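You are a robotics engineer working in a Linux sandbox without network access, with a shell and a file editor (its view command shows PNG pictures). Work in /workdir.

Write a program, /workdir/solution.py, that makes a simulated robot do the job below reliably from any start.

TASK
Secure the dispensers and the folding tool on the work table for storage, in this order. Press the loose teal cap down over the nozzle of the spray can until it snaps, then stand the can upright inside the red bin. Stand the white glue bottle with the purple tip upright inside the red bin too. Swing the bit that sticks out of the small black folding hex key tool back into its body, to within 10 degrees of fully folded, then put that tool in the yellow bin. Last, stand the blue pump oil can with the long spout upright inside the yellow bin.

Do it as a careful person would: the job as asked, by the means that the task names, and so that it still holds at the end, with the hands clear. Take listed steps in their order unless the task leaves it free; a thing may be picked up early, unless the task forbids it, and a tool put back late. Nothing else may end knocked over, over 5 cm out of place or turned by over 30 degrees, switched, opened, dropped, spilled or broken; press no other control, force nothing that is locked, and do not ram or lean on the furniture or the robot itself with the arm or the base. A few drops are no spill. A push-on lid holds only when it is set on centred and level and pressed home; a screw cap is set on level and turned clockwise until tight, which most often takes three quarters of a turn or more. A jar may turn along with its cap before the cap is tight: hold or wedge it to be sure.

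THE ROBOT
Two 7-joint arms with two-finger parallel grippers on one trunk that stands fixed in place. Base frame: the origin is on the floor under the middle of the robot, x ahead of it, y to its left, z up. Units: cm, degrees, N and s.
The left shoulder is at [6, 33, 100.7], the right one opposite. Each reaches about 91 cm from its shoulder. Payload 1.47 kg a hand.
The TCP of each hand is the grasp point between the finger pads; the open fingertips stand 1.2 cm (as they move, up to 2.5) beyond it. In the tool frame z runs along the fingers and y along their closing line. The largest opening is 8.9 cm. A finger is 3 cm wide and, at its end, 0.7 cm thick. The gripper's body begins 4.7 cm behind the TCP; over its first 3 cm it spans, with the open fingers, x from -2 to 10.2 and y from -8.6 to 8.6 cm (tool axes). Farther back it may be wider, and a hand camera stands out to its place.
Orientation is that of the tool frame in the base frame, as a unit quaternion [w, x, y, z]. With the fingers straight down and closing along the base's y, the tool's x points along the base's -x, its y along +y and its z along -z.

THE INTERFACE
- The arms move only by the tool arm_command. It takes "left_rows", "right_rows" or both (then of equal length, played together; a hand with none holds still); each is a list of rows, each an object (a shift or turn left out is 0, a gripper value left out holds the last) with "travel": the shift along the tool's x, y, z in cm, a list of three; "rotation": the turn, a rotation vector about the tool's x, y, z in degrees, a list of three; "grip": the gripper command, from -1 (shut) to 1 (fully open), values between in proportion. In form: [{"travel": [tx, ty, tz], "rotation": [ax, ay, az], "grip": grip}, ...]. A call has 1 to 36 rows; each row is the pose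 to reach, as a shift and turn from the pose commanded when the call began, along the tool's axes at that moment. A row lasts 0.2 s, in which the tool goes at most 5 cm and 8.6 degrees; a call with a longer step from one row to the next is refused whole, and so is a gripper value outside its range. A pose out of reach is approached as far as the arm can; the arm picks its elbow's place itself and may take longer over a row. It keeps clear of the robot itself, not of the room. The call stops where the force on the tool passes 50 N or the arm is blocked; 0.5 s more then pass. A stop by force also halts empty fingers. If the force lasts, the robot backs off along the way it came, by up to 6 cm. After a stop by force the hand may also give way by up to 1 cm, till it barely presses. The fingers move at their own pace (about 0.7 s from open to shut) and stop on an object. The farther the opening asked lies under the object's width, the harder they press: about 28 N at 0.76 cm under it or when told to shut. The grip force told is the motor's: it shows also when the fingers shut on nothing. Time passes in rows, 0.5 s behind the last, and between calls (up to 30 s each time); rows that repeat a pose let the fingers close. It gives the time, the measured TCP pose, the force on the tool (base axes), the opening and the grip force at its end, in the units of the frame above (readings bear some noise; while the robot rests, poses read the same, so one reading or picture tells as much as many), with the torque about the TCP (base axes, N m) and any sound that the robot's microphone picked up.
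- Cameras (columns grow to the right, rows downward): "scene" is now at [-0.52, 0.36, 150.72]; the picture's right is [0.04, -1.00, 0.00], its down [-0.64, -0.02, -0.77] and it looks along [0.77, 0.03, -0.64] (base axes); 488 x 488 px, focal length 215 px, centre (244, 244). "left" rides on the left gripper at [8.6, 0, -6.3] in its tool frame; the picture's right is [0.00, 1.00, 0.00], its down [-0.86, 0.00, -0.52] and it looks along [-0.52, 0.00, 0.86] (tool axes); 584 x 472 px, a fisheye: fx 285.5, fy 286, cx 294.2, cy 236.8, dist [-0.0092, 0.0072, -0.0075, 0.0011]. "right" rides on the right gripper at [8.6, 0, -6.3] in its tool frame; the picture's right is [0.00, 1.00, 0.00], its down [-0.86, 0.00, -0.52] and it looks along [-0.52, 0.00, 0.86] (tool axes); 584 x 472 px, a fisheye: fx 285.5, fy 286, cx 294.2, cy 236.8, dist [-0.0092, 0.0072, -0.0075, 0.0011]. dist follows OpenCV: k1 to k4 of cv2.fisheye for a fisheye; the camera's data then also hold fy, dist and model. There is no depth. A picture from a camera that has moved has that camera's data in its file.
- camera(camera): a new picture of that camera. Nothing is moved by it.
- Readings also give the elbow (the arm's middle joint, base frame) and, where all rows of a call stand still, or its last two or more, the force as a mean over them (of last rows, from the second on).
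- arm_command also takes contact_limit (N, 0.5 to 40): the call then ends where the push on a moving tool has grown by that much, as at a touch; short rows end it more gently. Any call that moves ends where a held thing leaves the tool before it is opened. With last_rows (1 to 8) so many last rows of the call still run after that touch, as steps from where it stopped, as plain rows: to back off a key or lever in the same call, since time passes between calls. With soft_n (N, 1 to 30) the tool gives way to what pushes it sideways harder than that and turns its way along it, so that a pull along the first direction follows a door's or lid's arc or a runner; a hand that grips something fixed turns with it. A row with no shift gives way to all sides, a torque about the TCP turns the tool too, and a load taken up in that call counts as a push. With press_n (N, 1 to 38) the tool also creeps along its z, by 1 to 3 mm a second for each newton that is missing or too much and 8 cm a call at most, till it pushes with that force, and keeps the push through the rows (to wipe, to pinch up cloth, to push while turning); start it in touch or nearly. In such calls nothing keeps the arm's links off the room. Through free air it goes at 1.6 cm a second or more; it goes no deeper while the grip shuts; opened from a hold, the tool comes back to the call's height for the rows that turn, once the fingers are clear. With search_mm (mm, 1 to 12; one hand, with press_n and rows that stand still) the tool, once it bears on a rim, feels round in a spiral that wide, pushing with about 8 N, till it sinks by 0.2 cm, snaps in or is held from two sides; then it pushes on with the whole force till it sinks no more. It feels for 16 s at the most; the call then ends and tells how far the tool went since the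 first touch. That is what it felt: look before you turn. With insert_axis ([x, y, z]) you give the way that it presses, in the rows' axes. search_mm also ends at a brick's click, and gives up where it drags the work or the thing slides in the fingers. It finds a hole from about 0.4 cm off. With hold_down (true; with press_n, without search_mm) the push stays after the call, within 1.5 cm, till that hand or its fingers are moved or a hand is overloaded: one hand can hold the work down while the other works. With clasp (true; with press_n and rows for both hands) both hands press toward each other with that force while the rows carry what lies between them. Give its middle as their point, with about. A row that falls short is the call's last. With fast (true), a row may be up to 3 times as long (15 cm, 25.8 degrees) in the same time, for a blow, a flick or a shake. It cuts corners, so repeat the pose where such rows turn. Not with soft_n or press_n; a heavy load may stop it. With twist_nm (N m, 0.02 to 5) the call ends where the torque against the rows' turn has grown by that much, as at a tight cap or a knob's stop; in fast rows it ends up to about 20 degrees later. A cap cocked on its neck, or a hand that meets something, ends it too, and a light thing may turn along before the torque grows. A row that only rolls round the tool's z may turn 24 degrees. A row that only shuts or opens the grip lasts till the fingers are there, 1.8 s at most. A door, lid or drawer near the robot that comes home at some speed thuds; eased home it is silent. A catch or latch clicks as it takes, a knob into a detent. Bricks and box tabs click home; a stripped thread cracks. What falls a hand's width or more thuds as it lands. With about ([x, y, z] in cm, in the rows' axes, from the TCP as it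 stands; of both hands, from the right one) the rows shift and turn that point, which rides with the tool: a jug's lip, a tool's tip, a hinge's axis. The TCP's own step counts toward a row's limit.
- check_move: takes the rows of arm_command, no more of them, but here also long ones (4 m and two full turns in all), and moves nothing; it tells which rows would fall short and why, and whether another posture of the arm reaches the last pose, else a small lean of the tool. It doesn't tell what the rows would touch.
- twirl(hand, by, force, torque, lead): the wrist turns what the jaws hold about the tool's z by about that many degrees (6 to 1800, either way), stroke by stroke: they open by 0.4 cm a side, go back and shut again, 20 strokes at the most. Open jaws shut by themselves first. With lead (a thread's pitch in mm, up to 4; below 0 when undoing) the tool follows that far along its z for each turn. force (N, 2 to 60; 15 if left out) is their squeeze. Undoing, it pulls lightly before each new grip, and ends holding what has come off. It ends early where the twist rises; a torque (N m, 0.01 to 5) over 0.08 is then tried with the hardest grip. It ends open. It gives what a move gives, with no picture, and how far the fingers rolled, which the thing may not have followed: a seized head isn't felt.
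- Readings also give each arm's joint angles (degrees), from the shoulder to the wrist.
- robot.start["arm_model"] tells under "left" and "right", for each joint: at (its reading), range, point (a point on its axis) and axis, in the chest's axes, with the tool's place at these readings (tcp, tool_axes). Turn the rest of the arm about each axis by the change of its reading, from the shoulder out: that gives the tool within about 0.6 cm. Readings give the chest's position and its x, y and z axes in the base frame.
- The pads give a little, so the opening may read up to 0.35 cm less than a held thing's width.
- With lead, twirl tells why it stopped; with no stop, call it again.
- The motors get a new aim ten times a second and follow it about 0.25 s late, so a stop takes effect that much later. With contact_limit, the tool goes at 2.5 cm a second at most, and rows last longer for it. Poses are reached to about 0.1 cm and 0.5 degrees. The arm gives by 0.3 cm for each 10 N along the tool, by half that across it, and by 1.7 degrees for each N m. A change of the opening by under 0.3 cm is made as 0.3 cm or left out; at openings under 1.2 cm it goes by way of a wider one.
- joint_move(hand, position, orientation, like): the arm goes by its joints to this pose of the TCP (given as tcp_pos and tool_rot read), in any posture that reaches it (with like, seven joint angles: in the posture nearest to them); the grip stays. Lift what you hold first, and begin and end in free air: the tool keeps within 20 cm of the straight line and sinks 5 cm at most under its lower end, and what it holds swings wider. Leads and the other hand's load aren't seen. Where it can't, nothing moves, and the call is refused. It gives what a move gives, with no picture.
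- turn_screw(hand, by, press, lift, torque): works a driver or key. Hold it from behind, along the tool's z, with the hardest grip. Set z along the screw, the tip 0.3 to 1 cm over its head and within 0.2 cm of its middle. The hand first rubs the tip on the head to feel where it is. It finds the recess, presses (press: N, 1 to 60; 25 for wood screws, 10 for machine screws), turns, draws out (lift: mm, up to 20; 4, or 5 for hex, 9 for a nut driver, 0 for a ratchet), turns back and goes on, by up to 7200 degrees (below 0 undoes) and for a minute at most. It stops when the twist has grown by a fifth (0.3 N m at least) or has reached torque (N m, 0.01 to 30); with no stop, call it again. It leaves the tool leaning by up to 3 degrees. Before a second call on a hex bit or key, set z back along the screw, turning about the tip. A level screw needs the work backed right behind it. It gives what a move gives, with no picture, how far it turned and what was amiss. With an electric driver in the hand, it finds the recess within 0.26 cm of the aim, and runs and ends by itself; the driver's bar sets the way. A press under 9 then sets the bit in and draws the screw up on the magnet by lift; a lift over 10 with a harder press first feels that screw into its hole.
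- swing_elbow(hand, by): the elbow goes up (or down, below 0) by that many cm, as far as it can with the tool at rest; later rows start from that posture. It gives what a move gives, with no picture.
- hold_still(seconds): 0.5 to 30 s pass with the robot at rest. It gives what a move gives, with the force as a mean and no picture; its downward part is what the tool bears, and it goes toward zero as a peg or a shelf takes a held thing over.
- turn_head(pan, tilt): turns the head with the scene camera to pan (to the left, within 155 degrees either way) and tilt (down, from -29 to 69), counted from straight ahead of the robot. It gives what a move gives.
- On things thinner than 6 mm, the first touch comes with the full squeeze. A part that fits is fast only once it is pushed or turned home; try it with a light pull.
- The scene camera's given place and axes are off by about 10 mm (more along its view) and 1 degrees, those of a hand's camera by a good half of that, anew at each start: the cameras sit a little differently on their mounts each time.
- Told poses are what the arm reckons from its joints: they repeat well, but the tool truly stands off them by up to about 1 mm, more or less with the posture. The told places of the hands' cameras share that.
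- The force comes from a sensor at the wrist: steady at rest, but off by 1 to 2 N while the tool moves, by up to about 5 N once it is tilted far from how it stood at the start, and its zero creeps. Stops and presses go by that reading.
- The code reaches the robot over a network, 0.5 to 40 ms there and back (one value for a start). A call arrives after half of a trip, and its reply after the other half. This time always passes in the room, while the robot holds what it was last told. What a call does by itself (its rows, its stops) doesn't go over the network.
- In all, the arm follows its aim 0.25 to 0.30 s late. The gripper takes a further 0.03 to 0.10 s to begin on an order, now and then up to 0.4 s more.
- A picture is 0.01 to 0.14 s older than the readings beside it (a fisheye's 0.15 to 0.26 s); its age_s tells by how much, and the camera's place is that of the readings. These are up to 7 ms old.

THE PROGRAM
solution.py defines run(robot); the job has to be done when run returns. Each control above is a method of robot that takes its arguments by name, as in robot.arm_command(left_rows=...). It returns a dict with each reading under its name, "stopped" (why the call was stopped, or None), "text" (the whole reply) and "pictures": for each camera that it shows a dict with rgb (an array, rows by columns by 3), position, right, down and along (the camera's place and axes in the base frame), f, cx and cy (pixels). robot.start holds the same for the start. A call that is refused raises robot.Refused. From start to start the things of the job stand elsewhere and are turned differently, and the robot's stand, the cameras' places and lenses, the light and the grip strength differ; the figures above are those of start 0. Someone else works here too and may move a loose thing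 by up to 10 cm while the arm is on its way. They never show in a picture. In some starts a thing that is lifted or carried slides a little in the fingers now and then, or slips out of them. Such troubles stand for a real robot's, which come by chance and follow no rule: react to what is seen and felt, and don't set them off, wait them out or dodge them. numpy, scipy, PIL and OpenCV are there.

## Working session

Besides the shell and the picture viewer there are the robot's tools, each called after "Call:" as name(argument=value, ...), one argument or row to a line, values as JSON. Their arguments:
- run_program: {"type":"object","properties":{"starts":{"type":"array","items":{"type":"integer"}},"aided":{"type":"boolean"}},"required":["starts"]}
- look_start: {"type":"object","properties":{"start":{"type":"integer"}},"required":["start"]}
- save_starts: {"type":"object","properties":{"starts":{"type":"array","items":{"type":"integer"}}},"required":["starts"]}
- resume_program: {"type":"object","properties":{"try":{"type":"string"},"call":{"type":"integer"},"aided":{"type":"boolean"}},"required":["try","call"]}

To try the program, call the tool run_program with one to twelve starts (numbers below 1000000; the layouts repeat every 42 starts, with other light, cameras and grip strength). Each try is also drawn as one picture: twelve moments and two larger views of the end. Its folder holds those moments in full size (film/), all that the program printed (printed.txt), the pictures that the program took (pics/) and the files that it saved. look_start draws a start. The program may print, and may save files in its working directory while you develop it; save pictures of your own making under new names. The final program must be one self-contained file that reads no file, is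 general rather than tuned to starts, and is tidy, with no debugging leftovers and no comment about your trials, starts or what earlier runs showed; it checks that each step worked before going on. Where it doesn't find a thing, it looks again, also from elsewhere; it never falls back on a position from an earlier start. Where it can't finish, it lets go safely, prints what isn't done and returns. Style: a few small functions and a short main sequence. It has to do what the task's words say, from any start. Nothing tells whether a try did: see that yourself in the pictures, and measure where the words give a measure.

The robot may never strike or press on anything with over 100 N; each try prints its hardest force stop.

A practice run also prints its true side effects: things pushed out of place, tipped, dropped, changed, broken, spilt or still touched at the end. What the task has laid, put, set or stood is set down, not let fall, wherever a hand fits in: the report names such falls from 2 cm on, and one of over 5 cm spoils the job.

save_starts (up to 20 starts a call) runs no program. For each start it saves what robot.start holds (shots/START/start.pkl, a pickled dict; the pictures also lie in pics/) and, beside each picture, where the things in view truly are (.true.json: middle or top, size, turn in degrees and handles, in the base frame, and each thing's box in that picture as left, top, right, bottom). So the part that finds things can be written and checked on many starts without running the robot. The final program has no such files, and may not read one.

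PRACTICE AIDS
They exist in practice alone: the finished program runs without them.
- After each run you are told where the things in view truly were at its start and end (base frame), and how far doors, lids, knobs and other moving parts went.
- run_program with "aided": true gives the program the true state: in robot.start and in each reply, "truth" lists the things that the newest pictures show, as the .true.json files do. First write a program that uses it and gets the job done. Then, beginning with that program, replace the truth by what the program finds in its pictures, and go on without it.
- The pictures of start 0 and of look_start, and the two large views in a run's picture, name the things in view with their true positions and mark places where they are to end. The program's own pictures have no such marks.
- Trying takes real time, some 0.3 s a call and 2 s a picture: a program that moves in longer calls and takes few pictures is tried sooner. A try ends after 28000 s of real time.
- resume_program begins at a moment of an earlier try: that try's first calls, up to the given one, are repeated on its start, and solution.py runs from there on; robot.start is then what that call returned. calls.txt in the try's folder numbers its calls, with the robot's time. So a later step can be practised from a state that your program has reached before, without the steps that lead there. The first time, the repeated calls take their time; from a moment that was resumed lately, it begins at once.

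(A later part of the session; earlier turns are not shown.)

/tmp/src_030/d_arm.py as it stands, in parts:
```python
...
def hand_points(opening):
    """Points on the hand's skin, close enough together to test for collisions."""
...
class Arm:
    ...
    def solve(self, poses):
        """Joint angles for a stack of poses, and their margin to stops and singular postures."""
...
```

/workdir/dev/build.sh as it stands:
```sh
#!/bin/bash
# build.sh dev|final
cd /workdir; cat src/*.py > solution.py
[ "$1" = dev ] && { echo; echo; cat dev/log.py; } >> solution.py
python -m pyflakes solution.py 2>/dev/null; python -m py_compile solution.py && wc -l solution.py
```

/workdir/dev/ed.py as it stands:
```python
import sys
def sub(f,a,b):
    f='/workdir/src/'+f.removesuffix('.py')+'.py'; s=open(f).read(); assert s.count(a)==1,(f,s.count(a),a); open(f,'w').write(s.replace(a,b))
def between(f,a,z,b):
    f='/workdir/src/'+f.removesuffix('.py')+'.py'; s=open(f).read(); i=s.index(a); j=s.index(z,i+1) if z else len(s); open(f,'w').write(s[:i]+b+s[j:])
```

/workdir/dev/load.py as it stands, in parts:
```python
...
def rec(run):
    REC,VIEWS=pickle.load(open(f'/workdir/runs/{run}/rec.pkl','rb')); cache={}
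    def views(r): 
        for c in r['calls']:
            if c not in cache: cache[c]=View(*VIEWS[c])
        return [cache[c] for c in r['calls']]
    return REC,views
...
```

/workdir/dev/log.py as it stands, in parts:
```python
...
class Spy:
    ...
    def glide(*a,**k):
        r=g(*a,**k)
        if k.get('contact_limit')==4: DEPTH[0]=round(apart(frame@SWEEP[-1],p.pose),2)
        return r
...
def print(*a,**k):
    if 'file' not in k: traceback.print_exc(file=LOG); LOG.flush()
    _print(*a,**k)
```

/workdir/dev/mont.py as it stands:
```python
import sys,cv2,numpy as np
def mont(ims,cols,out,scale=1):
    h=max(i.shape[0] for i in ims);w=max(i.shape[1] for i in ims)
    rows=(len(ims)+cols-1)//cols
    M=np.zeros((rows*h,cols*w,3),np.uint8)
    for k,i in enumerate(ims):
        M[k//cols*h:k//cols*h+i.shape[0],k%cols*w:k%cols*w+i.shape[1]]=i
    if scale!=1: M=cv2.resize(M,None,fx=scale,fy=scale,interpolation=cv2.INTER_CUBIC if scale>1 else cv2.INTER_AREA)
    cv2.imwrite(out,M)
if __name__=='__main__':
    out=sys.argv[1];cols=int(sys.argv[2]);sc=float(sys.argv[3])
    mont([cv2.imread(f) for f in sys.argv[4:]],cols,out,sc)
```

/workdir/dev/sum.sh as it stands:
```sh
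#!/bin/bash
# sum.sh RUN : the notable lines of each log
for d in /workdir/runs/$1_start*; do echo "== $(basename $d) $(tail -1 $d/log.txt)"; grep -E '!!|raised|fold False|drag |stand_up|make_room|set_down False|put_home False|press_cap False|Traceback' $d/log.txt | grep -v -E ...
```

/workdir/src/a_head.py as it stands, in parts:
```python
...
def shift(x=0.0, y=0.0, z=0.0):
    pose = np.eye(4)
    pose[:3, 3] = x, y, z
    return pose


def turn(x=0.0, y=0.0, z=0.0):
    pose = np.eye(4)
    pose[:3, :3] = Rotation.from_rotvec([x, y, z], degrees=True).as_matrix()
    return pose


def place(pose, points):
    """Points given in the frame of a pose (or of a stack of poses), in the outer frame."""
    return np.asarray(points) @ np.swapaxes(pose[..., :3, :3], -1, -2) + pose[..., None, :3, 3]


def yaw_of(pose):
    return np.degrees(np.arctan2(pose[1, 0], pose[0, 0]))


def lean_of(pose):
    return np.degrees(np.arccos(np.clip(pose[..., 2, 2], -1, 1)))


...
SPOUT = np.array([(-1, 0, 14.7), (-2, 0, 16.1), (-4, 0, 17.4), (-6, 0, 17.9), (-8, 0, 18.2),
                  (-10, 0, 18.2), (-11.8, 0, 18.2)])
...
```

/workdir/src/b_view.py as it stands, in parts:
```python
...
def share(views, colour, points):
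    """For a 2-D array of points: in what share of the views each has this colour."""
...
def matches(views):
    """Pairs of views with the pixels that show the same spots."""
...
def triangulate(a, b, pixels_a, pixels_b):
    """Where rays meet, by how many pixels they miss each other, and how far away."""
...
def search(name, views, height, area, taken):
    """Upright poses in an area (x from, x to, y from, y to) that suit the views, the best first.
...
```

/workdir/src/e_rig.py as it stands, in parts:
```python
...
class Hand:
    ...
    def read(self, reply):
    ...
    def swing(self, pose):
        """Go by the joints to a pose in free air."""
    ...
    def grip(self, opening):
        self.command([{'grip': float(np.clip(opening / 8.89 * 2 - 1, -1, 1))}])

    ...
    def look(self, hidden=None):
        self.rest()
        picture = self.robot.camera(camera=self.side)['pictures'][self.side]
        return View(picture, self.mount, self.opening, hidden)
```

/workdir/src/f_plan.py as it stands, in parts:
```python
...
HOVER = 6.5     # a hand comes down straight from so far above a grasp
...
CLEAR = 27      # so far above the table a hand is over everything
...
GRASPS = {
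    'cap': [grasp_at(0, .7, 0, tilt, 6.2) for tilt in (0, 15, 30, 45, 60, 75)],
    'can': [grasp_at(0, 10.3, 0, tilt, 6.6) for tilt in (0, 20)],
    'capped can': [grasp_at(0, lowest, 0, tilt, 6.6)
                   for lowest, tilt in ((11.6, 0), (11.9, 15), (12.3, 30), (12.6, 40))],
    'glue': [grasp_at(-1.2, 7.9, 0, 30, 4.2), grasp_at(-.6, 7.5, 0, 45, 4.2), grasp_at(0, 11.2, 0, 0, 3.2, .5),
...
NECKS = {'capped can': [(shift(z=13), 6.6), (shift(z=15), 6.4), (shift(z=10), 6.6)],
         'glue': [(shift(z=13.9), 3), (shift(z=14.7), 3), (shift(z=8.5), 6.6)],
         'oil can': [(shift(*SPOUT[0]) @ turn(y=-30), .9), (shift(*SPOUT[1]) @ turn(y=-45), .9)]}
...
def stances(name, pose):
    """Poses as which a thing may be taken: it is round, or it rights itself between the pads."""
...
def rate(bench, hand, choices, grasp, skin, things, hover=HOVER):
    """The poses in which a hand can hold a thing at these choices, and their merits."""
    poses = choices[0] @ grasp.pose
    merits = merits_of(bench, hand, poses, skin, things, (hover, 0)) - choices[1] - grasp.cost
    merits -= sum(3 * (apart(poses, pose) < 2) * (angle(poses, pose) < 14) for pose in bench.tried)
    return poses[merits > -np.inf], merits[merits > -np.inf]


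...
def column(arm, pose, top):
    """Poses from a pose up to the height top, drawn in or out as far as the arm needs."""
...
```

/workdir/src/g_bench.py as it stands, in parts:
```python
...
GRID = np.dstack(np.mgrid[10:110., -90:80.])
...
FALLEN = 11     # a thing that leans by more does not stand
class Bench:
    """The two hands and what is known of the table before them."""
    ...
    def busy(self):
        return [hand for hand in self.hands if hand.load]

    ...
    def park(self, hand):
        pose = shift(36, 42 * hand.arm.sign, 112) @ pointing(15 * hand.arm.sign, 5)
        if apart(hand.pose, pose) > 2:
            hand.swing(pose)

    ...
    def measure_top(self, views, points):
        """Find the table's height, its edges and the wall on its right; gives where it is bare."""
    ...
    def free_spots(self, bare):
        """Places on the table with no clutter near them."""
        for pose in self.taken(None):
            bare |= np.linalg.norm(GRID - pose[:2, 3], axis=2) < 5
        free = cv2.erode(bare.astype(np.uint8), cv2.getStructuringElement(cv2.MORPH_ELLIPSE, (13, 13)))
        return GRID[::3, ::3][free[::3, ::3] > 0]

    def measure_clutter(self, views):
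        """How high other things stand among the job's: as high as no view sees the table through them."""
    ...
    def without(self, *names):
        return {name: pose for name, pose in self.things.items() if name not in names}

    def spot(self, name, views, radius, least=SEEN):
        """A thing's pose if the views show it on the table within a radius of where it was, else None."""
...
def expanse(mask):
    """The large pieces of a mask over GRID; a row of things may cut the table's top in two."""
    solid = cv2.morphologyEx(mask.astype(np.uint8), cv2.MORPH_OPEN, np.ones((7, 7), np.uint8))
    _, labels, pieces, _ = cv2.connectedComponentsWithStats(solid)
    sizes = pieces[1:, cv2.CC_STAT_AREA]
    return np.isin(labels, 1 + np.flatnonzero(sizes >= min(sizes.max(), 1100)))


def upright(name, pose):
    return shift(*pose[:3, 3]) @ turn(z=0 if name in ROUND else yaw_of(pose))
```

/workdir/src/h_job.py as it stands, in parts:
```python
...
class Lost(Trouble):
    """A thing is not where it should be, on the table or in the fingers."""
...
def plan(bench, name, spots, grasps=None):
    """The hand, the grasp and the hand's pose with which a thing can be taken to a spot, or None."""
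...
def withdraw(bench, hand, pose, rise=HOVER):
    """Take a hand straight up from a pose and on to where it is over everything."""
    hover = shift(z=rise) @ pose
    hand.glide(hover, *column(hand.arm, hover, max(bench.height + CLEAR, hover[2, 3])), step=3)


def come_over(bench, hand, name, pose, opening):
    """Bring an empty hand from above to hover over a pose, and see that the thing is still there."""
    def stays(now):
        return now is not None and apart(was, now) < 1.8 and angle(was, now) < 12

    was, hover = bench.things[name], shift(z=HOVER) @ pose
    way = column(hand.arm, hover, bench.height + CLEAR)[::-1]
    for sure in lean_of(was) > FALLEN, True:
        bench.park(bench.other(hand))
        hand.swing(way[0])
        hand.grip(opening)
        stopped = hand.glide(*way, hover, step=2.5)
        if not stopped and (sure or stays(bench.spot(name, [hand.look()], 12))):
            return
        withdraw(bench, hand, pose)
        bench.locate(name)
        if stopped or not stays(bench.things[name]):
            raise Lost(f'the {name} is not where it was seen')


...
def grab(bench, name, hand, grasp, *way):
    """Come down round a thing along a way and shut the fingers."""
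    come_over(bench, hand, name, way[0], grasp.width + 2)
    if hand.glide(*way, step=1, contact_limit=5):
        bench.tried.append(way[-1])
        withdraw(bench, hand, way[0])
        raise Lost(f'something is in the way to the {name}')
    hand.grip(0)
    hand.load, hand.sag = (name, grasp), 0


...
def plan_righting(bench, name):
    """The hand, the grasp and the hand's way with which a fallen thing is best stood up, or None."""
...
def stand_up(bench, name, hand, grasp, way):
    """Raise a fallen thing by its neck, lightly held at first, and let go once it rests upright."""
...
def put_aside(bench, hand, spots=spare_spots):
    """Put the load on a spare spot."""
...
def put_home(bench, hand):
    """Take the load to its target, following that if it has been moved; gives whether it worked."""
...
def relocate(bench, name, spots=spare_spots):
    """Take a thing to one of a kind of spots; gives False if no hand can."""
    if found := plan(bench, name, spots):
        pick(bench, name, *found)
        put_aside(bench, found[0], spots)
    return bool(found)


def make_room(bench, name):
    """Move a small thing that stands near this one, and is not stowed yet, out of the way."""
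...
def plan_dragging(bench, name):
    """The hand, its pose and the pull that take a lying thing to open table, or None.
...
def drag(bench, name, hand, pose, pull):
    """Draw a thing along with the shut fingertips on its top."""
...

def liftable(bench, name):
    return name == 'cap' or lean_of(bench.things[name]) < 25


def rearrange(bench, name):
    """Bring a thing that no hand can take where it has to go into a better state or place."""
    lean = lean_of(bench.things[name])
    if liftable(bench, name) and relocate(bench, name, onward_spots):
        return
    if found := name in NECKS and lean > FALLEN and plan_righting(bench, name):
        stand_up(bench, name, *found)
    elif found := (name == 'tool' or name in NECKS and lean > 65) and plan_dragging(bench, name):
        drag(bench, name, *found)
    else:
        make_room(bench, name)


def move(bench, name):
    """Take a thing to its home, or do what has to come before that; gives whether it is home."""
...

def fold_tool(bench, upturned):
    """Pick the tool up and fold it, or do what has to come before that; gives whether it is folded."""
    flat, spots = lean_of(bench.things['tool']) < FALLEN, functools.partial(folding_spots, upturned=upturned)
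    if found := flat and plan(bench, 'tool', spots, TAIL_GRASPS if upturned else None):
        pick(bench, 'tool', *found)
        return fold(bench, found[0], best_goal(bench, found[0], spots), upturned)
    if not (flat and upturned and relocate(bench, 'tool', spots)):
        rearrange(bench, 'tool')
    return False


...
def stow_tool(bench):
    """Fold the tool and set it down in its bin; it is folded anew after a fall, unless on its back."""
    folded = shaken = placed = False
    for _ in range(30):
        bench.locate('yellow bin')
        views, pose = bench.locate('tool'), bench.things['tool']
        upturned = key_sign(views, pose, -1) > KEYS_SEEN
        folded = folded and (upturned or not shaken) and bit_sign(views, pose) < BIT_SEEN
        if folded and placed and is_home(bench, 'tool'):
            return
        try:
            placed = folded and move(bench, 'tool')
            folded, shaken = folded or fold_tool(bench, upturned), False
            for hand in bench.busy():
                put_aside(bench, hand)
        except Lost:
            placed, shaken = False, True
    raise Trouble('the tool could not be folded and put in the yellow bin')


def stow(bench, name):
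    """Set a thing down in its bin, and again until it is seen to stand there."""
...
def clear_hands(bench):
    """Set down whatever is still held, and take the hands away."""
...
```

```bash
cd /workdir && cat > /tmp/t.py <<'E'
exec(open('/workdir/dev/x.py').read())
out=pickle.load(open('/tmp/tops.pkl','rb'))
x, y = GRID.transpose(2, 0, 1)
for pw in (2,3):
  L={}
  for r,((w,rich),a) in out.items():
    k=int(r.split('start')[1].split('_')[0])%42
    p=(w.astype(float)**pw)[:,abs(y[0])<60].mean(1)
    d=np.convolve(p,[1,1,1,0,-1,-1,-1],'same')/3; d[:3]=0
    xs=x[:,0]
    i=np.argmax(d); second=(d*(abs(xs-xs[i])>4)).max()
    L.setdefault(k,[]).append(f'{xs[i]:.0f}({d[i]:.2f},{second:.2f})')
  for k in sorted(L): print(k,*L[k][:4])
E
python3 /tmp/t.py; cat dev/t_onward.py
```

```text
0 54(0.57,0.25) 54(0.49,0.28) 55(0.54,0.25) 54(0.58,0.28)
1 69(0.27,0.25) 69(0.27,0.25) 69(0.27,0.25) 69(0.26,0.26)
2 59(0.26,0.20) 59(0.26,0.24) 59(0.26,0.23) 59(0.27,0.23)
3 71(0.32,0.31) 71(0.34,0.21) 71(0.34,0.32) 72(0.34,0.32)
4 50(0.66,0.17) 50(0.68,0.17) 50(0.62,0.18)
5 50(0.47,0.14) 50(0.45,0.18) 49(0.45,0.23) 50(0.41,0.23)
6 30(0.51,0.10) 30(0.51,0.10) 30(0.51,0.11) 30(0.43,0.14)
7 55(0.29,0.24) 54(0.35,0.31) 54(0.35,0.30) 77(0.27,0.24)
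8 55(0.42,0.14) 54(0.35,0.19) 55(0.31,0.16)
9 45(0.39,0.34) 45(0.36,0.33) 68(0.40,0.35) 45(0.39,0.37)
10 80(0.30,0.29) 80(0.30,0.29) 80(0.31,0.28) 80(0.32,0.26)
11 75(0.19,0.18) 75(0.19,0.19) 49(0.22,0.18) 75(0.19,0.18)
12 49(0.26,0.16) 49(0.27,0.16) 50(0.22,0.15) 50(0.25,0.16)
13 30(0.48,0.19) 30(0.45,0.19) 30(0.50,0.19) 30(0.43,0.20)
14 49(0.59,0.21) 50(0.60,0.17) 50(0.57,0.20) 50(0.58,0.12)
15 49(0.42,0.19) 49(0.38,0.23)
16 44(0.55,0.28) 45(0.49,0.29) 45(0.59,0.30)
17 25(0.40,0.30) 25(0.41,0.33) 25(0.42,0.33)
18 35(0.52,0.13) 35(0.52,0.13) 35(0.53,0.12) 35(0.48,0.11)
19 40(0.61,0.27) 40(0.61,0.27) 40(0.61,0.23) 40(0.54,0.28)
20 45(0.38,0.20) 45(0.38,0.20) 44(0.42,0.19)
21 55(0.69,0.34) 55(0.77,0.32) 55(0.76,0.32) 55(0.62,0.33)
22 50(0.47,0.17) 50(0.48,0.21)
23 50(0.53,0.16) 50(0.50,0.16)
24 49(0.34,0.24) 50(0.33,0.25)
25 49(0.47,0.23) 49(0.49,0.22) 49(0.45,0.23)
26 55(0.42,0.17) 55(0.42,0.18) 55(0.42,0.17) 55(0.44,0.18)
27 25(0.34,0.22) 25(0.35,0.17)
28 65(0.35,0.32) 65(0.34,0.32) 65(0.34,0.31) 65(0.34,0.33)
29 55(0.23,0.23) 44(0.34,0.21)
30 25(0.50,0.26) 25(0.50,0.22) 25(0.49,0.17) 25(0.49,0.18)
31 49(0.37,0.19) 50(0.32,0.17)
0 54(0.51,0.25) 54(0.50,0.28) 55(0.50,0.24) 54(0.54,0.28)
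1 69(0.28,0.25) 69(0.29,0.25) 69(0.28,0.25) 69(0.27,0.26)
2 59(0.27,0.17) 59(0.27,0.19) 59(0.27,0.19) 59(0.27,0.18)
3 72(0.33,0.25) 72(0.36,0.21) 72(0.37,0.25) 72(0.37,0.26)
4 50(0.65,0.17) 50(0.67,0.15) 50(0.64,0.21)
5 50(0.41,0.13) 50(0.40,0.16) 49(0.41,0.22) 50(0.38,0.22)
6 30(0.47,0.12) 30(0.47,0.11) 30(0.47,0.11) 30(0.43,0.13)
7 55(0.25,0.25) 77(0.35,0.30) 77(0.33,0.28) 78(0.30,0.22)
8 55(0.37,0.16) 54(0.35,0.15) 54(0.31,0.18)
9 68(0.35,0.32) 45(0.32,0.32) 68(0.41,0.31) 68(0.38,0.32)
10 80(0.30,0.25) 80(0.30,0.26) 80(0.32,0.22) 80(0.33,0.25)
11 75(0.18,0.15) 75(0.19,0.15) 75(0.17,0.16) 75(0.19,0.14)
12 49(0.20,0.18) 49(0.21,0.17) 50(0.19,0.17) 50(0.19,0.18)
13 30(0.45,0.19) 30(0.43,0.19) 30(0.46,0.19) 30(0.43,0.18)
14 49(0.57,0.20) 50(0.56,0.17) 50(0.55,0.19) 50(0.55,0.10)
15 49(0.36,0.19) 49(0.36,0.23)
16 45(0.53,0.31) 45(0.51,0.31) 45(0.55,0.32)
17 25(0.35,0.30) 25(0.36,0.34) 25(0.37,0.33)
18 35(0.48,0.15) 35(0.48,0.16) 35(0.48,0.14) 35(0.42,0.08)
19 40(0.57,0.28) 40(0.57,0.28) 40(0.57,0.23) 40(0.54,0.31)
20 45(0.30,0.21) 45(0.30,0.21) 44(0.35,0.20)
21 55(0.68,0.33) 55(0.72,0.31) 55(0.72,0.31) 55(0.63,0.34)
22 50(0.46,0.22) 50(0.46,0.28)
23 50(0.47,0.15) 50(0.46,0.14)
24 49(0.30,0.25) 50(0.30,0.26)
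25 50(0.47,0.25) 50(0.47,0.25) 49(0.46,0.25)
26 55(0.37,0.20) 55(0.37,0.20) 55(0.37,0.20) 55(0.37,0.21)
27 25(0.29,0.22) 25(0.29,0.18)
28 65(0.37,0.29) 65(0.35,0.29) 65(0.36,0.29) 65(0.36,0.29)
29 55(0.23,0.17) 44(0.31,0.21)
30 25(0.44,0.25) 25(0.45,0.22) 25(0.45,0.17) 25(0.44,0.18)
31 49(0.32,0.23) 50(0.28,0.21)
exec(open('/workdir/dev/load.py').read())
import os,subprocess
class R: start=pickle.load(open('/workdir/shots/1/start.pkl','rb'))
def bench_at(run,upto):
    b=Bench(R); REC,views=rec(run); r=REC[0]; b.height=H=r['height']; b.area=r['area']; b.wall=b.area[2]-7; b.things={r['name']:r['pose'] for r in REC[:7]}
    V=views(r); x,y=GRID.transpose(2,0,1); b.clutter,b.free=b.measure_clutter(V),b.free_spots(share(V,'wood',np.dstack([x,y,0*x+H]))>.35)
    for r in REC[7:]:
        if max(r['calls'])<=upto and 'pose' in r and r['q']>.5 and r['name']!='tool on edge': b.things[r['name']]=r['pose']
    del b.things['cap'],b.things['can']; return b
import re
for run in sys.argv[1:]:
    run=run.split('/')[-1]
    m=re.search(r'\[(\d+) \d+s\] plan oil can spare',open(f'/workdir/runs/{run}/log.txt').read())
    if not m: continue
    b=bench_at(run,int(m[1])); out=run
    for spots in (spare_spots,onward_spots):
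        t=time.process_time(); h,g,p=plan(b,'oil can',spots); t=time.process_time()-t
        h.load=('oil can',g); h.pose=shift(z=LOW)@p; goal=best_goal(b,h,spots); was=b.things['oil can']; b.things['oil can']=now=goal@np.linalg.inv(g.pose)
        nxt=plan(b,'oil can',homes); b.things['oil can']=was; h.load=None
        out+=f" | {h.side[0]} {now[:2,3].round()} yaw {yaw_of(now):.0f} next {nxt and nxt[0].side[0]} {t:.0f}s"
    print(out,flush=True)
```

```bash
cd /workdir && cat > /tmp/e.py <<'E'
exec(open('/workdir/dev/ed.py').read())
between('g_bench.py',"        rich, bare = (share(views, tint,","    def free_spots","""        rich, wood = (share(views, tint, np.dstack([x, y, 0 * x + self.height])) for tint in ('rich wood', 'wood'))
        front = front_edge(rich > .35)
        right = right_edge(wood[(x[:, 0] > front) & (x[:, 0] < front + 55)])
        self.area, self.wall = (front, front + 55, right, 70), right - 7
        return (wood > .35) & (x >= front - 1) & (y >= right)

""")
between('g_bench.py',"def expanse(mask):","def upright(name, pose):",'''def front_edge(wood):
    """The x at which the table begins in a mask over GRID; a row of things may cut its top in two."""
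    solid = cv2.morphologyEx(wood.astype(np.uint8), cv2.MORPH_OPEN, np.ones((7, 7), np.uint8))
    _, labels, pieces, _ = cv2.connectedComponentsWithStats(solid)
    sizes = pieces[1:, cv2.CC_STAT_AREA]
    top = np.isin(labels, 1 + np.flatnonzero(sizes >= min(sizes.max(), 1100)))
    return np.percentile([GRID[on, 0, 0].min() for on in top.T if on.any()], 15)


def right_edge(wood):
    """The y at which rows of GRID most sharply cease to be wood; a brown door frame lies beyond it."""
    drop = np.convolve((wood ** 3).mean(0), [1, 1, 1, 0, -1, -1, -1], 'valid')
    ys = GRID[0, 3:-3, 1]
    return ys[np.argmax(drop * (ys < 0))]


''')
E
python3 /tmp/e.py; cat > /tmp/t.py <<'E'
exec(open('/workdir/dev/load.py').read())
for run in ['049_start134','049_start137','049_start132','049_start114','049_start139']:
    REC,views=rec(run); r=REC[0]; V=views(r)
    b=Bench.__new__(Bench); b.measure_top(V,np.tile([0,0,r['height']],(5,1)))
    P=np.vstack([(lambda t:t[0][abs(t[1])<1])(triangulate(*p)) for p in matches(V[5:])])
    P=P[(P[:,1]<b.area[2]-2)&(P[:,2]>72)]-[b.area[0],b.area[2],0]
    print(run,b.area); print(P[np.argsort(P[:,0])].round(1).tolist())
E
python3 /tmp/t.py
```

```text
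049_start134 (np.float64(55.0), np.float64(110.0), np.float64(-65.0), 70)
[[14.0, -4.7, 88.6]]
049_start137 (np.float64(51.0), np.float64(106.0), np.float64(-69.0), 70)
[[14.2, -7.2, 86.3]]
049_start132 (np.float64(31.0), np.float64(86.0), np.float64(-55.0), 70)
[[6.8, -7.9, 95.7], [38.9, -13.0, 72.5]]
049_start114 (np.float64(25.0), np.float64(80.0), np.float64(-60.0), 70)
[[4.7, -6.5, 96.9], [6.9, -7.9, 89.8], [7.7, -8.4, 95.8], [31.0, -12.0, 73.8]]
049_start139 (np.float64(30.0), np.float64(85.0), np.float64(-65.0), 70)
[[9.3, -7.2, 82.7], [22.9, -12.9, 80.7]]
```

```bash
cd /workdir && cat > dev/t_wall.py <<'E'
exec(open('/workdir/dev/load.py').read())
import re
class R: start=pickle.load(open('/workdir/shots/1/start.pkl','rb'))
def bench_at(run,upto):
    b=Bench(R); REC,views=rec(run); r=REC[0]; b.things={r['name']:r['pose'] for r in REC[:7]}
    V=views(r); bare=b.measure_top(V,np.tile([0,0,r['height']],(5,1))); b.clutter,b.free=b.measure_clutter(V),b.free_spots(bare)
    for r in REC[7:]:
        if max(r['calls'])<=upto and 'pose' in r and r['q']>.5 and r['name']!='tool on edge': b.things[r['name']]=r['pose']
    del b.things['cap'],b.things['can']; return b
if __name__=='__main__':
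  runs={}
  for d in sorted(glob.glob('/workdir/runs/04*_start*/rec.pkl')):
    run=d.split('/')[-2]; m=re.search(r'\[(\d+) \d+s\] plan oil can ',open(f'/workdir/runs/{run}/log.txt').read())
    if m and len(rec(run)[0][0]['calls'])==10: runs[int(run.split('start')[1])%42]=run,int(m[1])
  for k in sorted(runs)[int(sys.argv[1])::2]:
    run,c=runs[k]; b=bench_at(run,c); P=b.things['oil can']; out=f'{k} {run} edge {P[1,3]-b.area[2]:.0f} x {P[0,3]-b.area[0]:.0f} yaw {yaw_of(P):.0f}'
    f=plan(b,'oil can',homes) or plan(b,'oil can',onward_spots)
    if f:
        h,g,p=f; way=np.array([p,shift(z=HOVER)@p,*column(h.arm,shift(z=HOVER)@p,b.height+CLEAR)])
        J=h.arm.solve(way)[0]
        out+=f" {h.side[0]} {[i for i,x in enumerate(GRASPS['oil can']) if x is g]} wall gap {(place(way,hand_points(3.3))[...,1].min(1)-b.wall).round(0)} m {h.arm.solve(way)[1].min():.0f}"
    else: out+=' NONE'
    print(out,flush=True)
E
export OMP_NUM_THREADS=1; (python3 dev/t_wall.py 0 > /tmp/w0 & python3 dev/t_wall.py 1 > /tmp/w1; wait); cat /tmp/w0 /tmp/w1 | sort -n
```

```text
0 048_start126 edge 16 x 23 yaw 32 r [2] wall gap [7. 7. 7.] m 23
1 048_start127 edge 17 x 1 yaw 90 r [2] wall gap [3. 3. 3.] m 36
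2 048_start128 edge 11 x 3 yaw -85 r [2] wall gap [13. 13. 13.] m 35
3 048_start129 edge 17 x 13 yaw -8 r [1] wall gap [18. 18. 18. 18.] m 22
4 048_start130 edge 7 x 6 yaw -131 r [2] wall gap [10. 10. 10.] m 41
5 048_start131 edge 10 x 19 yaw -17 r [1] wall gap [10. 10. 10. 10.] m 30
6 049_start132 edge 10 x 27 yaw -176 r [4] wall gap [10. 10. 10. 10.] m 20
7 049_start133 edge 18 x 27 yaw -166 r [6] wall gap [14. 14. 14. 14.] m 12
8 049_start134 edge 6 x 8 yaw -102 r [2] wall gap [8. 8. 8.] m 46
9 049_start135 edge 15 x 13 yaw 71 r [1] wall gap [7. 7. 7. 7.] m 47
10 049_start136 edge 40 x 18 yaw 99 r [6] wall gap [42. 42. 42. 42.] m 25
11 049_start137 edge 6 x 7 yaw -66 r [1] wall gap [5. 5. 5. 5.] m 28
12 049_start138 edge 7 x 11 yaw -45 r [1] wall gap [8. 8. 8. 8.] m 25
13 049_start139 edge 10 x 30 yaw -39 r [1] wall gap [12. 12. 12. 12.] m 21
14 043_start98 edge 10 x 30 yaw 65 r [2] wall gap [1. 1. 1.] m 9
15 043_start99 edge 5 x 16 yaw -74 r [2] wall gap [8. 8. 8.] m 32
16 043_start100 edge 13 x 5 yaw -167 r [4] wall gap [11. 11. 11. 11.] m 25
17 043_start101 edge 17 x 13 yaw 161 r [3] wall gap [16. 16. 16. 16.] m 12
18 043_start102 edge 12 x 26 yaw 177 r [4] wall gap [12. 12. 12. 12.] m 23
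19 047_start103 edge 9 x 31 yaw 1 r [1] wall gap [10. 10. 10. 10.] m 29
20 047_start104 edge 9 x 7 yaw -77 r [1] wall gap [9. 9. 9. 9.] m 30
21 047_start105 edge 17 x 21 yaw 74 r [2] wall gap [3. 3. 3.] m 17
22 047_start106 edge 18 x 14 yaw 8 r [1] wall gap [17. 17. 17. 17.] m 26
23 047_start107 edge 24 x 32 yaw 9 r [2] wall gap [22. 22. 22.] m 19
24 047_start108 edge 30 x 3 yaw 101 r [2] wall gap [16. 16. 16.] m 39
25 047_start109 edge 16 x 24 yaw -36 r [1] wall gap [17. 17. 17. 17.] m 37
26 048_start110 edge 18 x 28 yaw 141 r [6] wall gap [20. 20. 20. 20.] m 20
27 047_start111 edge 7 x 15 yaw -18 r [0] wall gap [7. 7. 7. 7.] m 19
28 047_start112 edge 24 x 13 yaw -12 r [1] wall gap [25. 25. 25. 25.] m 19
29 047_start113 edge 30 x 7 yaw 114 r [0] wall gap [28. 28. 28. 28.] m 34
30 048_start114 edge 7 x 35 yaw -1 r [0] wall gap [9. 9. 9. 9.] m 37
31 048_start115 edge 14 x 25 yaw -57 r [2] wall gap [17. 17. 17.] m 31
```

```bash
cd /workdir && grep -c -E '!! (joint_move|arm_command).*blocked' runs/04*/log.txt | grep -v ':0'; grep -h -E '!! (joint_move|arm_command).*blocked' runs/04[0-8]*/log.txt | cut -c1-120 | head -20; echo; dev/sum.sh 049 | grep -A45 start133 | cut -c1-140
```

```text
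runs/049_start134/log.txt:45

== 049_start133 [684 1117s] real 2048
[74 96s] make_room  (1s)
[216 297s]   !! arm_command stopped in row 1 (left hand): the held thing left the tool;  
[220 303s] fold raised Lost('the tool is not in the fingers')
[244 341s]   !! refused joint_move it found no way there; nothing moved
[254 378s]   !! arm_command stopped in row 6 (left hand): the held thing left the tool;  thud
[277 418s] drag left pull [4.84 5.06] tilt 45 (0s)
[301 452s] drag left pull [4.   0.19] tilt 45 (0s)
[325 491s] drag left pull [3.48 6.08] tilt 45 (0s)
[345 516s]   !! arm_command stopped in row 3 (left hand): the held thing left the tool;  
[393 584s]   !! arm_command stopped in row 1 (left hand): the held thing left the tool;  
[396 589s] fold raised Lost('the tool is not in the fingers')
[417 621s]   !! arm_command stopped in row 24 (left hand): the held thing left the tool; 
[420 625s]   !! text left hand out of reach, approached as far as the arm can: row 3 (row 3: the arm is stretched; short by 1.2 cm
[420 625s] fold raised Lost('the tool is not in the fingers')
[445 670s]   !! refused joint_move it found no way there; nothing moved
[481 749s]   !! arm_command stopped in row 4 (left hand): the held thing left the tool;  
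[508 792s]   !! refused joint_move it found no way there; nothing moved
[544 870s]   !! arm_command stopped in row 5 (left hand): the held thing left the tool;  
[571 906s]   !! refused joint_move it found no way there; nothing moved
== 049_start134 [595 1032s] real 1714
[249 400s]   !! joint_move stopped (right hand): the arm was blocked; the commanded pos 
[251 403s]   !! arm_command stopped in row 3 (right hand): the arm was blocked; the comm 
[252 405s]   !! arm_command stopped in row 4 (right hand): the arm was blocked (hand on  
[258 411s] grab raised Lost('the oil can is not where it was seen')
[273 444s]   !! joint_move stopped (right hand): the arm was blocked; the commanded pos 
[275 446s]   !! arm_command stopped in row 3 (right hand): the arm was blocked; the comm 
[276 447s]   !! arm_command stopped in row 3 (right hand): the arm was blocked (hand on  
[282 453s] grab raised Lost('the oil can is not where it was seen')
[297 488s]   !! joint_move stopped (right hand): the arm was blocked (hand on something 
[299 490s]   !! arm_command stopped in row 3 (right hand): the arm was blocked (hand on  
[300 491s]   !! arm_command stopped in row 3 (right hand): the arm was blocked; the comm 
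[306 497s] grab raised Lost('the oil can is not where it was seen')
[321 531s]   !! joint_move stopped (right hand): the arm was blocked; the commanded pos 
[323 532s]   !! arm_command stopped in row 3 (right hand): the arm was blocked (hand on  
[324 534s]   !! arm_command stopped in row 3 (right hand): the arm was blocked (hand on  
[330 540s] grab raised Lost('the oil can is not where it was seen')
[345 573s]   !! joint_move stopped (right hand): the arm was blocked; the commanded pos 
[347 574s]   !! arm_command stopped in row 3 (right hand): the arm was blocked; the comm 
[348 575s]   !! arm_command stopped in row 3 (right hand): the arm was blocked (hand on  
[354 582s] grab raised Lost('the oil can is not where it was seen')
[369 615s]   !! joint_move stopped (right hand): the arm was blocked; the commanded pos 
[371 617s]   !! arm_command stopped in row 3 (right hand): the arm was blocked (hand on  
[372 618s]   !! arm_command stopped in row 2 (right hand): the arm was blocked (hand on  
[378 625s] grab raised Lost('the oil can is not where it was seen')
[393 659s]   !! joint_move stopped (right hand): the arm was blocked; the commanded pos 
```

```bash
cd /workdir && cat > /tmp/t.py <<'E'
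__name__='x'; exec(open('/workdir/dev/t_wall.py').read())
for run,c in [('049_start134',248),('049_start132',250)][int(sys.argv[1]):][:1]:
    b=bench_at(run,c); print(run,b.area)
    for dx in (4,18,32):
        for edge in (5,8,11):
            o=''
            for yaw in range(0,360,30):
                b.things['oil can']=P=shift(b.area[0]+dx,b.area[2]+edge,b.height)@turn(z=yaw)
                if place(P,SPOUT)[:,1].min()<b.area[2]-1: o+=' .'; continue
                n=sum(len(rate(b,b.hands[1],stances('oil can',P),g,hand_points(g.width+2),b.without('oil can'))[0]) for g in GRASPS['oil can'])
                o+=f' {n}'
            print(dx,edge,o,flush=True)
E
export OMP_NUM_THREADS=1; (python3 /tmp/t.py 0 > /tmp/w0 & python3 /tmp/t.py 1 > /tmp/w1; wait); cat /tmp/w0 /tmp/w1
```

```text
049_start134 (np.float64(55.0), np.float64(110.0), np.float64(-65.0), 70)
4 5  43 56 . . . 46 48 50 41 39 37 37
4 8  45 62 . . . 47 49 58 47 45 43 42
4 11  50 68 73 72 62 47 54 64 57 48 48 42
18 5  15 7 . . . 36 26 19 5 11 18 18
18 8  29 17 . . . 34 31 25 10 14 26 32
18 11  34 33 33 35 42 34 33 31 24 25 36 34
32 5  0 0 . . . 10 9 3 0 0 0 0
32 8  0 0 . . . 16 15 7 0 0 0 0
32 11  4 1 0 1 9 18 18 10 1 0 1 4
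049_start132 (np.float64(31.0), np.float64(86.0), np.float64(-55.0), 70)
4 5  49 62 . . . 21 34 41 40 31 22 30
4 8  45 65 . . . 23 29 41 44 37 26 31
4 11  43 64 66 50 31 25 27 40 44 39 33 31
18 5  58 69 . . . 42 45 51 41 39 37 40
18 8  56 73 . . . 44 47 57 47 45 44 42
18 11  59 74 74 72 67 47 49 61 57 48 56 47
32 5  38 51 . . . 45 39 46 40 39 41 36
32 8  43 57 . . . 45 47 53 46 45 46 38
32 11  47 59 68 72 68 51 50 55 56 48 52 45
```

```bash
cd /workdir && grep -h 'plan tool folding' runs/04[2-9]*/log.txt | awk '{print $6,$8}' | sort | uniq -c; grep -h 'plan tool homes' runs/04[2-9]*/log.txt | awk '{print $6,$8}' | sort | uniq -c; grep -h ' fold ' runs/04[2-9]*/log.txt | grep -v raised | awk '{print $4,$6,$(NF-1)}' | sed 's/\[np.float64(//;s/)\]//' | sort -k3 -n | awk '{printf "%s/%s/%s  ",$1,$2,$3}'
```

```text
      1 NONE 
      7 left [0]
      1 left [2]
     12 left [4]
     13 left [5]
      7 left [6]
     29 left [7]
      2 left [8]
      2 right [5]
      7 right [7]
      2 NONE 
     10 left [4]
     17 left [5]
     15 left [6]
     40 left [7]
False/0.2/1.04  False/0.0/1.06  True/0.6/1.45  True/0.1/1.47  True/0.0/1.52  True/0.0/1.55  True/0.0/1.56  True/0.6/1.57  True/0.0/1.62  True/0.0/1.64  True/0.0/1.64  True/0.0/1.66  True/0.3/1.67  True/0.0/1.68  True/0.0/1.69  True/0.0/1.72  True/0.0/1.72  True/0.0/1.73  True/0.0/1.73  True/5.7/1.73  True/0.0/1.74  True/0.1/1.75  True/0.8/1.75  True/0.0/1.77  True/0.0/1.77  True/0.0/1.78  True/0.0/1.8  True/0.0/1.81  True/0.0/1.81  True/-0.0/1.82  True/0.0/1.83  True/0.0/1.83  True/0.0/1.84  True/0.0/1.84  True/0.0/1.84  True/0.1/1.85  True/0.0/1.86  True/0.0/1.87  True/0.0/1.87  True/0.0/1.88  True/0.0/1.89  True/0.0/1.89  True/0.7/1.9  True/0.0/1.91  True/0.0/1.91  True/0.0/1.92  True/0.0/1.92  True/0.0/1.93  True/0.0/1.95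  True/0.0/1.96  True/0.0/1.96  True/0.0/1.97  True/0.0/1.97  True/0.2/1.97  True/-0.0/2.0  True/0.0/2.0  True/0.0/2.03  True/0.0/2.04  True/0.0/2.09  
```

```bash
cd /workdir && cat > /tmp/e.py <<'E'
exec(open('/workdir/dev/ed.py').read())
sub('h_job.py',"""        hand.swing(way[0])
        hand.grip(opening)
        stopped = hand.glide(*way, hover, step=2.5)
        if not stopped and (sure or stays(bench.spot(name, [hand.look()], 12))):
            return
        withdraw(bench, hand, pose)
""","""        if 'blocked' in str(hand.swing(way[0])):
            bench.tried.append(pose)
            bench.park(hand)
            raise Lost(f'something is in the way to the {name}')
        hand.grip(opening)
        if stopped := hand.glide(*way, hover, step=2.5):
            bench.tried.append(pose)
        elif sure or stays(bench.spot(name, [hand.look()], 12)):
            return
        withdraw(bench, hand, pose)
""")
sub('h_job.py',"""        withdraw(bench, hand, way[0])
        raise Lost(""","""        withdraw(bench, hand, way[0])
        draw_out(bench, name)
        raise Lost(""")
sub('h_job.py',"""def liftable(bench, name):""","""def draw_out(bench, name):
    \"\"\"Drag a thing that lies hemmed in toward open table; gives False if that cannot be done.\"\"\"
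    lies = name == 'tool' or name in NECKS and lean_of(bench.things[name]) > 65
    if found := lies and plan_dragging(bench, name):
        drag(bench, name, *found)
    return bool(found)


def liftable(bench, name):""")
sub('h_job.py',"""    lean = lean_of(bench.things[name])
    if liftable(bench, name) and relocate(bench, name, onward_spots):
        return
    if found := name in NECKS and lean > FALLEN and plan_righting(bench, name):
        stand_up(bench, name, *found)
    elif found := (name == 'tool' or name in NECKS and lean > 65) and plan_dragging(bench, name):
        drag(bench, name, *found)
    else:
        make_room(bench, name)
""","""    if liftable(bench, name) and relocate(bench, name, onward_spots):
        return
    if found := name in NECKS and lean_of(bench.things[name]) > FALLEN and plan_righting(bench, name):
        stand_up(bench, name, *found)
    elif not draw_out(bench, name):
        make_room(bench, name)
""")
sub('h_job.py',"""def fold_tool(bench, upturned):
    \"\"\"Pick the tool up and fold it, or do what has to come before that; gives whether it is folded.\"\"\"
    flat, spots = lean_of(bench.things['tool']) < FALLEN, functools.partial(folding_spots, upturned=upturned)
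""","""def fold_tool(bench, spots, upturned):
    \"\"\"Pick the tool up and fold it, or do what has to come before that; gives whether it is folded.\"\"\"
    flat = lean_of(bench.things['tool']) < FALLEN
""")
sub('h_job.py',"""        try:
            placed = folded and move(bench, 'tool')
            folded, shaken = folded or fold_tool(bench, upturned), False
            for hand in bench.busy():
                put_aside(bench, hand)
""","""        spots = functools.partial(folding_spots, upturned=upturned)
        try:
            placed = folded and move(bench, 'tool')
            folded, shaken = folded or fold_tool(bench, spots, upturned), False
            for hand in bench.busy():
                placed = folded and put_home(bench, hand)
                if not placed:
                    put_aside(bench, hand, spots)
""")
E
python3 /tmp/e.py; dev/build.sh dev; cat dev/mkstate.py dev/withstate.sh; ls dev
```

```text
1832 solution.py
# mkstate.py RUN : pickle the bench after the survey of a run, with the mounts
exec(open('/workdir/dev/load.py').read())
import sys
class R: start=pickle.load(open('/workdir/shots/1/start.pkl','rb'))
run=sys.argv[1]; b=Bench(R); REC,views=rec(run); r=REC[0]; b.height=H=r['height']; b.area=r['area']; b.wall=b.area[2]-7; b.things={r['name']:r['pose'] for r in REC[:7]}
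V=views(r); x,y=GRID.transpose(2,0,1); b.clutter,b.free=b.measure_clutter(V),b.free_spots(share(V,'wood',np.dstack([x,y,0*x+H]))>.35)
VW=pickle.load(open(f'/workdir/runs/{run}/rec.pkl','rb'))[1]; upto=int(sys.argv[2])
for r in REC[7:]:
    if max(r['calls'])<=upto and 'pose' in r and r['q']>.5 and r['name']!='tool on edge': b.things[r['name']]=r['pose']
pickle.dump(({k:v for k,v in vars(b).items() if k!='hands'},[VW[REC[0]['calls'][k]][1] for k in (0,-1)]),open('/workdir/dev/state.pkl','wb')); print({k:v[:3,3].round(1) for k,v in b.things.items()})
#!/bin/bash
cd /workdir; dev/build.sh dev; python -c "print('\nSTATE=',repr(open('/workdir/dev/state.pkl','rb').read()))" >> solution.py; cat dev/$1 >> solution.py
__pycache__
alltruth.py
base.py
benches.py
build.sh
cal.py
colstat.py
dg.py
drag45.py
drag50.py
drop.py
drop2.py
drop3.py
drop4.py
drops.py
ed.py
lay.py
load.py
log.py
m.png
mkstate.py
mont.py
rect.py
res_glue.py
resume_tool.py
show.py
slips.py
state.pkl
sum.sh
summ.py
t1.py
t_bit.py
t_can.py
t_can2.py
t_can3.py
t_can4.py
t_cap.py
t_cap2.py
t_carve.py
t_clut.py
t_drag5.py
t_end.py
t_fall.py
t_fall2.py
t_find.py
t_first.py
t_first2.py
t_fold.py
t_hue.py
t_land.py
t_map.py
t_oil.py
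t_oil2.py
t_onward.py
t_plan.py
t_rec.py
t_red.py
t_reg.py
t_reg_red.py
t_regsum.py
t_reopen.py
t_sky.py
t_stand.py
t_sv.py
t_tool.py
t_tool2.py
t_top.py
t_up.py
t_wall.py
tool_only.py
tooldata.py
withstate.sh
x.py
```

```bash
cd /workdir && cat dev/res_glue.py; python3 dev/mkstate.py 049_start114 281; cat > dev/res_tool.py <<'E'

def _run(robot):
    import pickle
    bench=Bench(robot); st,mounts=pickle.loads(STATE); vars(bench).update(st)
    for h,m in zip(bench.hands,mounts): h.mount=m
    for n in ('cap','can'): bench.things.pop(n,None)
    try:
        stow_tool(bench); stow(bench,'oil can')
    except Exception as e: print('Stopped',e)
    clear_hands(bench)
E
dev/withstate.sh res_tool.py
```

```text
def _run(robot):
    b=Bench(robot); S,M=pickle.loads(STATE); vars(b).update(S); T=b.things
    for h,m in zip(b.hands,M): h.mount=m
    del T['cap'],T['can']
    try: stow_glue(b)
    except Trouble as e: print('trouble',e)
    clear_hands(b)
{'red bin': array([36. , -3.8, 71.5]), 'yellow bin': array([36.1, 51.3, 71.5]), 'oil can': array([ 60. , -52.9,  71.5]), 'glue': array([35.1, -6.9, 71.9]), 'cap': array([31.8, 27.9, 71.5]), 'can': array([43.1, 27.3, 71.5]), 'tool': array([50.6, 29.4, 71.5]), 'capped can': array([41.5, -0.8, 71.9])}
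1832 solution.py
```

Call:
resume_program(
  try="049_start114",
  call=281,
  aided=true,
)

```text
start 114: the program ran to its end; ended at 713 s after 164 calls; force stops 0; side effects: none; picture: runs/050_start114/film.png
truly, at the start (base frame, cm): contact cleaner can middle [43.3, 27.3, 79.6], turned 119.0 degrees; parts bin top [35.9, -3.7, 71.9], turned 119.0 degrees; glue bottle middle [37.5, -21.2, 80.2], turned 141.0 degrees; fold-out cross-head bit middle [34.6, 15.1, 72.5], turned to 178.0 degrees (shut 0.0, open 180.0); folding hex key tool middle [39.7, 16.6, 72.6], turned 109.0 degrees; parts bin middle [36.2, 51.3, 77.7], turned -99.0 degrees; oil can middle [56.5, -52.1, 80.9], turned 1.0 degrees; parts bin top [36.2, 51.3, 71.9], turned -99.0 degrees; parts bin middle [35.9, -3.7, 77.7], turned 119.0 degrees; lid middle [32.0, 28.0, 73.8], turned 90.0 degrees; spare nozzle wheel middle [27.7, -5.8, 72.4], turned 119.0 degrees; spare nozzle wheel middle [31.0, -10.3, 72.4], turned 119.0 degrees
truly, at the end (base frame, cm): contact cleaner can middle [41.7, -0.9, 80.0], turned 118.0 degrees; parts bin top [35.9, -3.7, 71.9], turned 119.0 degrees; glue bottle middle [35.2, -6.7, 80.6], turned 119.0 degrees; fold-out cross-head bit middle [31.9, 52.2, 72.9], turned to -0.0 degrees (shut 0.0, open 180.0); folding hex key tool middle [31.9, 53.5, 73.0], turned -8.0 degrees; parts bin middle [36.2, 51.3, 77.7], turned -99.0 degrees; oil can middle [37.4, 52.9, 81.2], turned -44.0 degrees; parts bin top [36.2, 51.3, 71.9], turned -99.0 degrees; grey fan plug middle [30.0, -67.5, 93.0], turned -180.0 degrees; three millimetre hex key middle [32.5, 51.3, 73.0], turned to 3.1 degrees (shut 0.0, open 180.0); two millimetre hex key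 middle [30.7, 51.6, 73.0], turned to 0.1 degrees (shut 0.0, open 180.0); six millimetre hex key middle [32.8, 55.5, 72.9], turned to 2.7 degrees (shut 0.0, open 180.0); five millimetre hex key middle [31.9, 55.7, 72.9], turned to -0.0 degrees (shut 0.0, open 180.0); four millimetre hex key middle [31.2, 55.7, 72.9], turned to -0.0 degrees (shut 0.0, open 180.0); fan cord middle [50.8, -54.3, 74.9]
truly, parts that move: fold-out cross-head bit turns from 0 (shut) to 180 (open) degrees: 178 at the start, -0 to 178 on the way, -0 at the end; fan rotor turns from 0 (shut) to 360 (open) degrees: -0 at the start, -0 to -0 on the way, -0 at the end; two millimetre hex key turns from 0 (shut) to 180 (open) degrees: 2.8 at the start, 0.1 to 2.8 on the way, 0.1 at the end; three millimetre hex key turns from 0 (shut) to 180 (open) degrees: 7.4 at the start, 3.1 to 7.4 on the way, 3.1 at the end; four millimetre hex key turns from 0 (shut) to 180 (open) degrees: 4.9 at the start, -0 to 4.9 on the way, -0 at the end; five millimetre hex key turns from 0 (shut) to 180 (open) degrees: 6 at the start, -0 to 6 on the way, -0 at the end; six millimetre hex key turns from 0 (shut) to 180 (open) degrees: 6.3 at the start, 2.7 to 6.3 on the way, 2.7 at the end
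```

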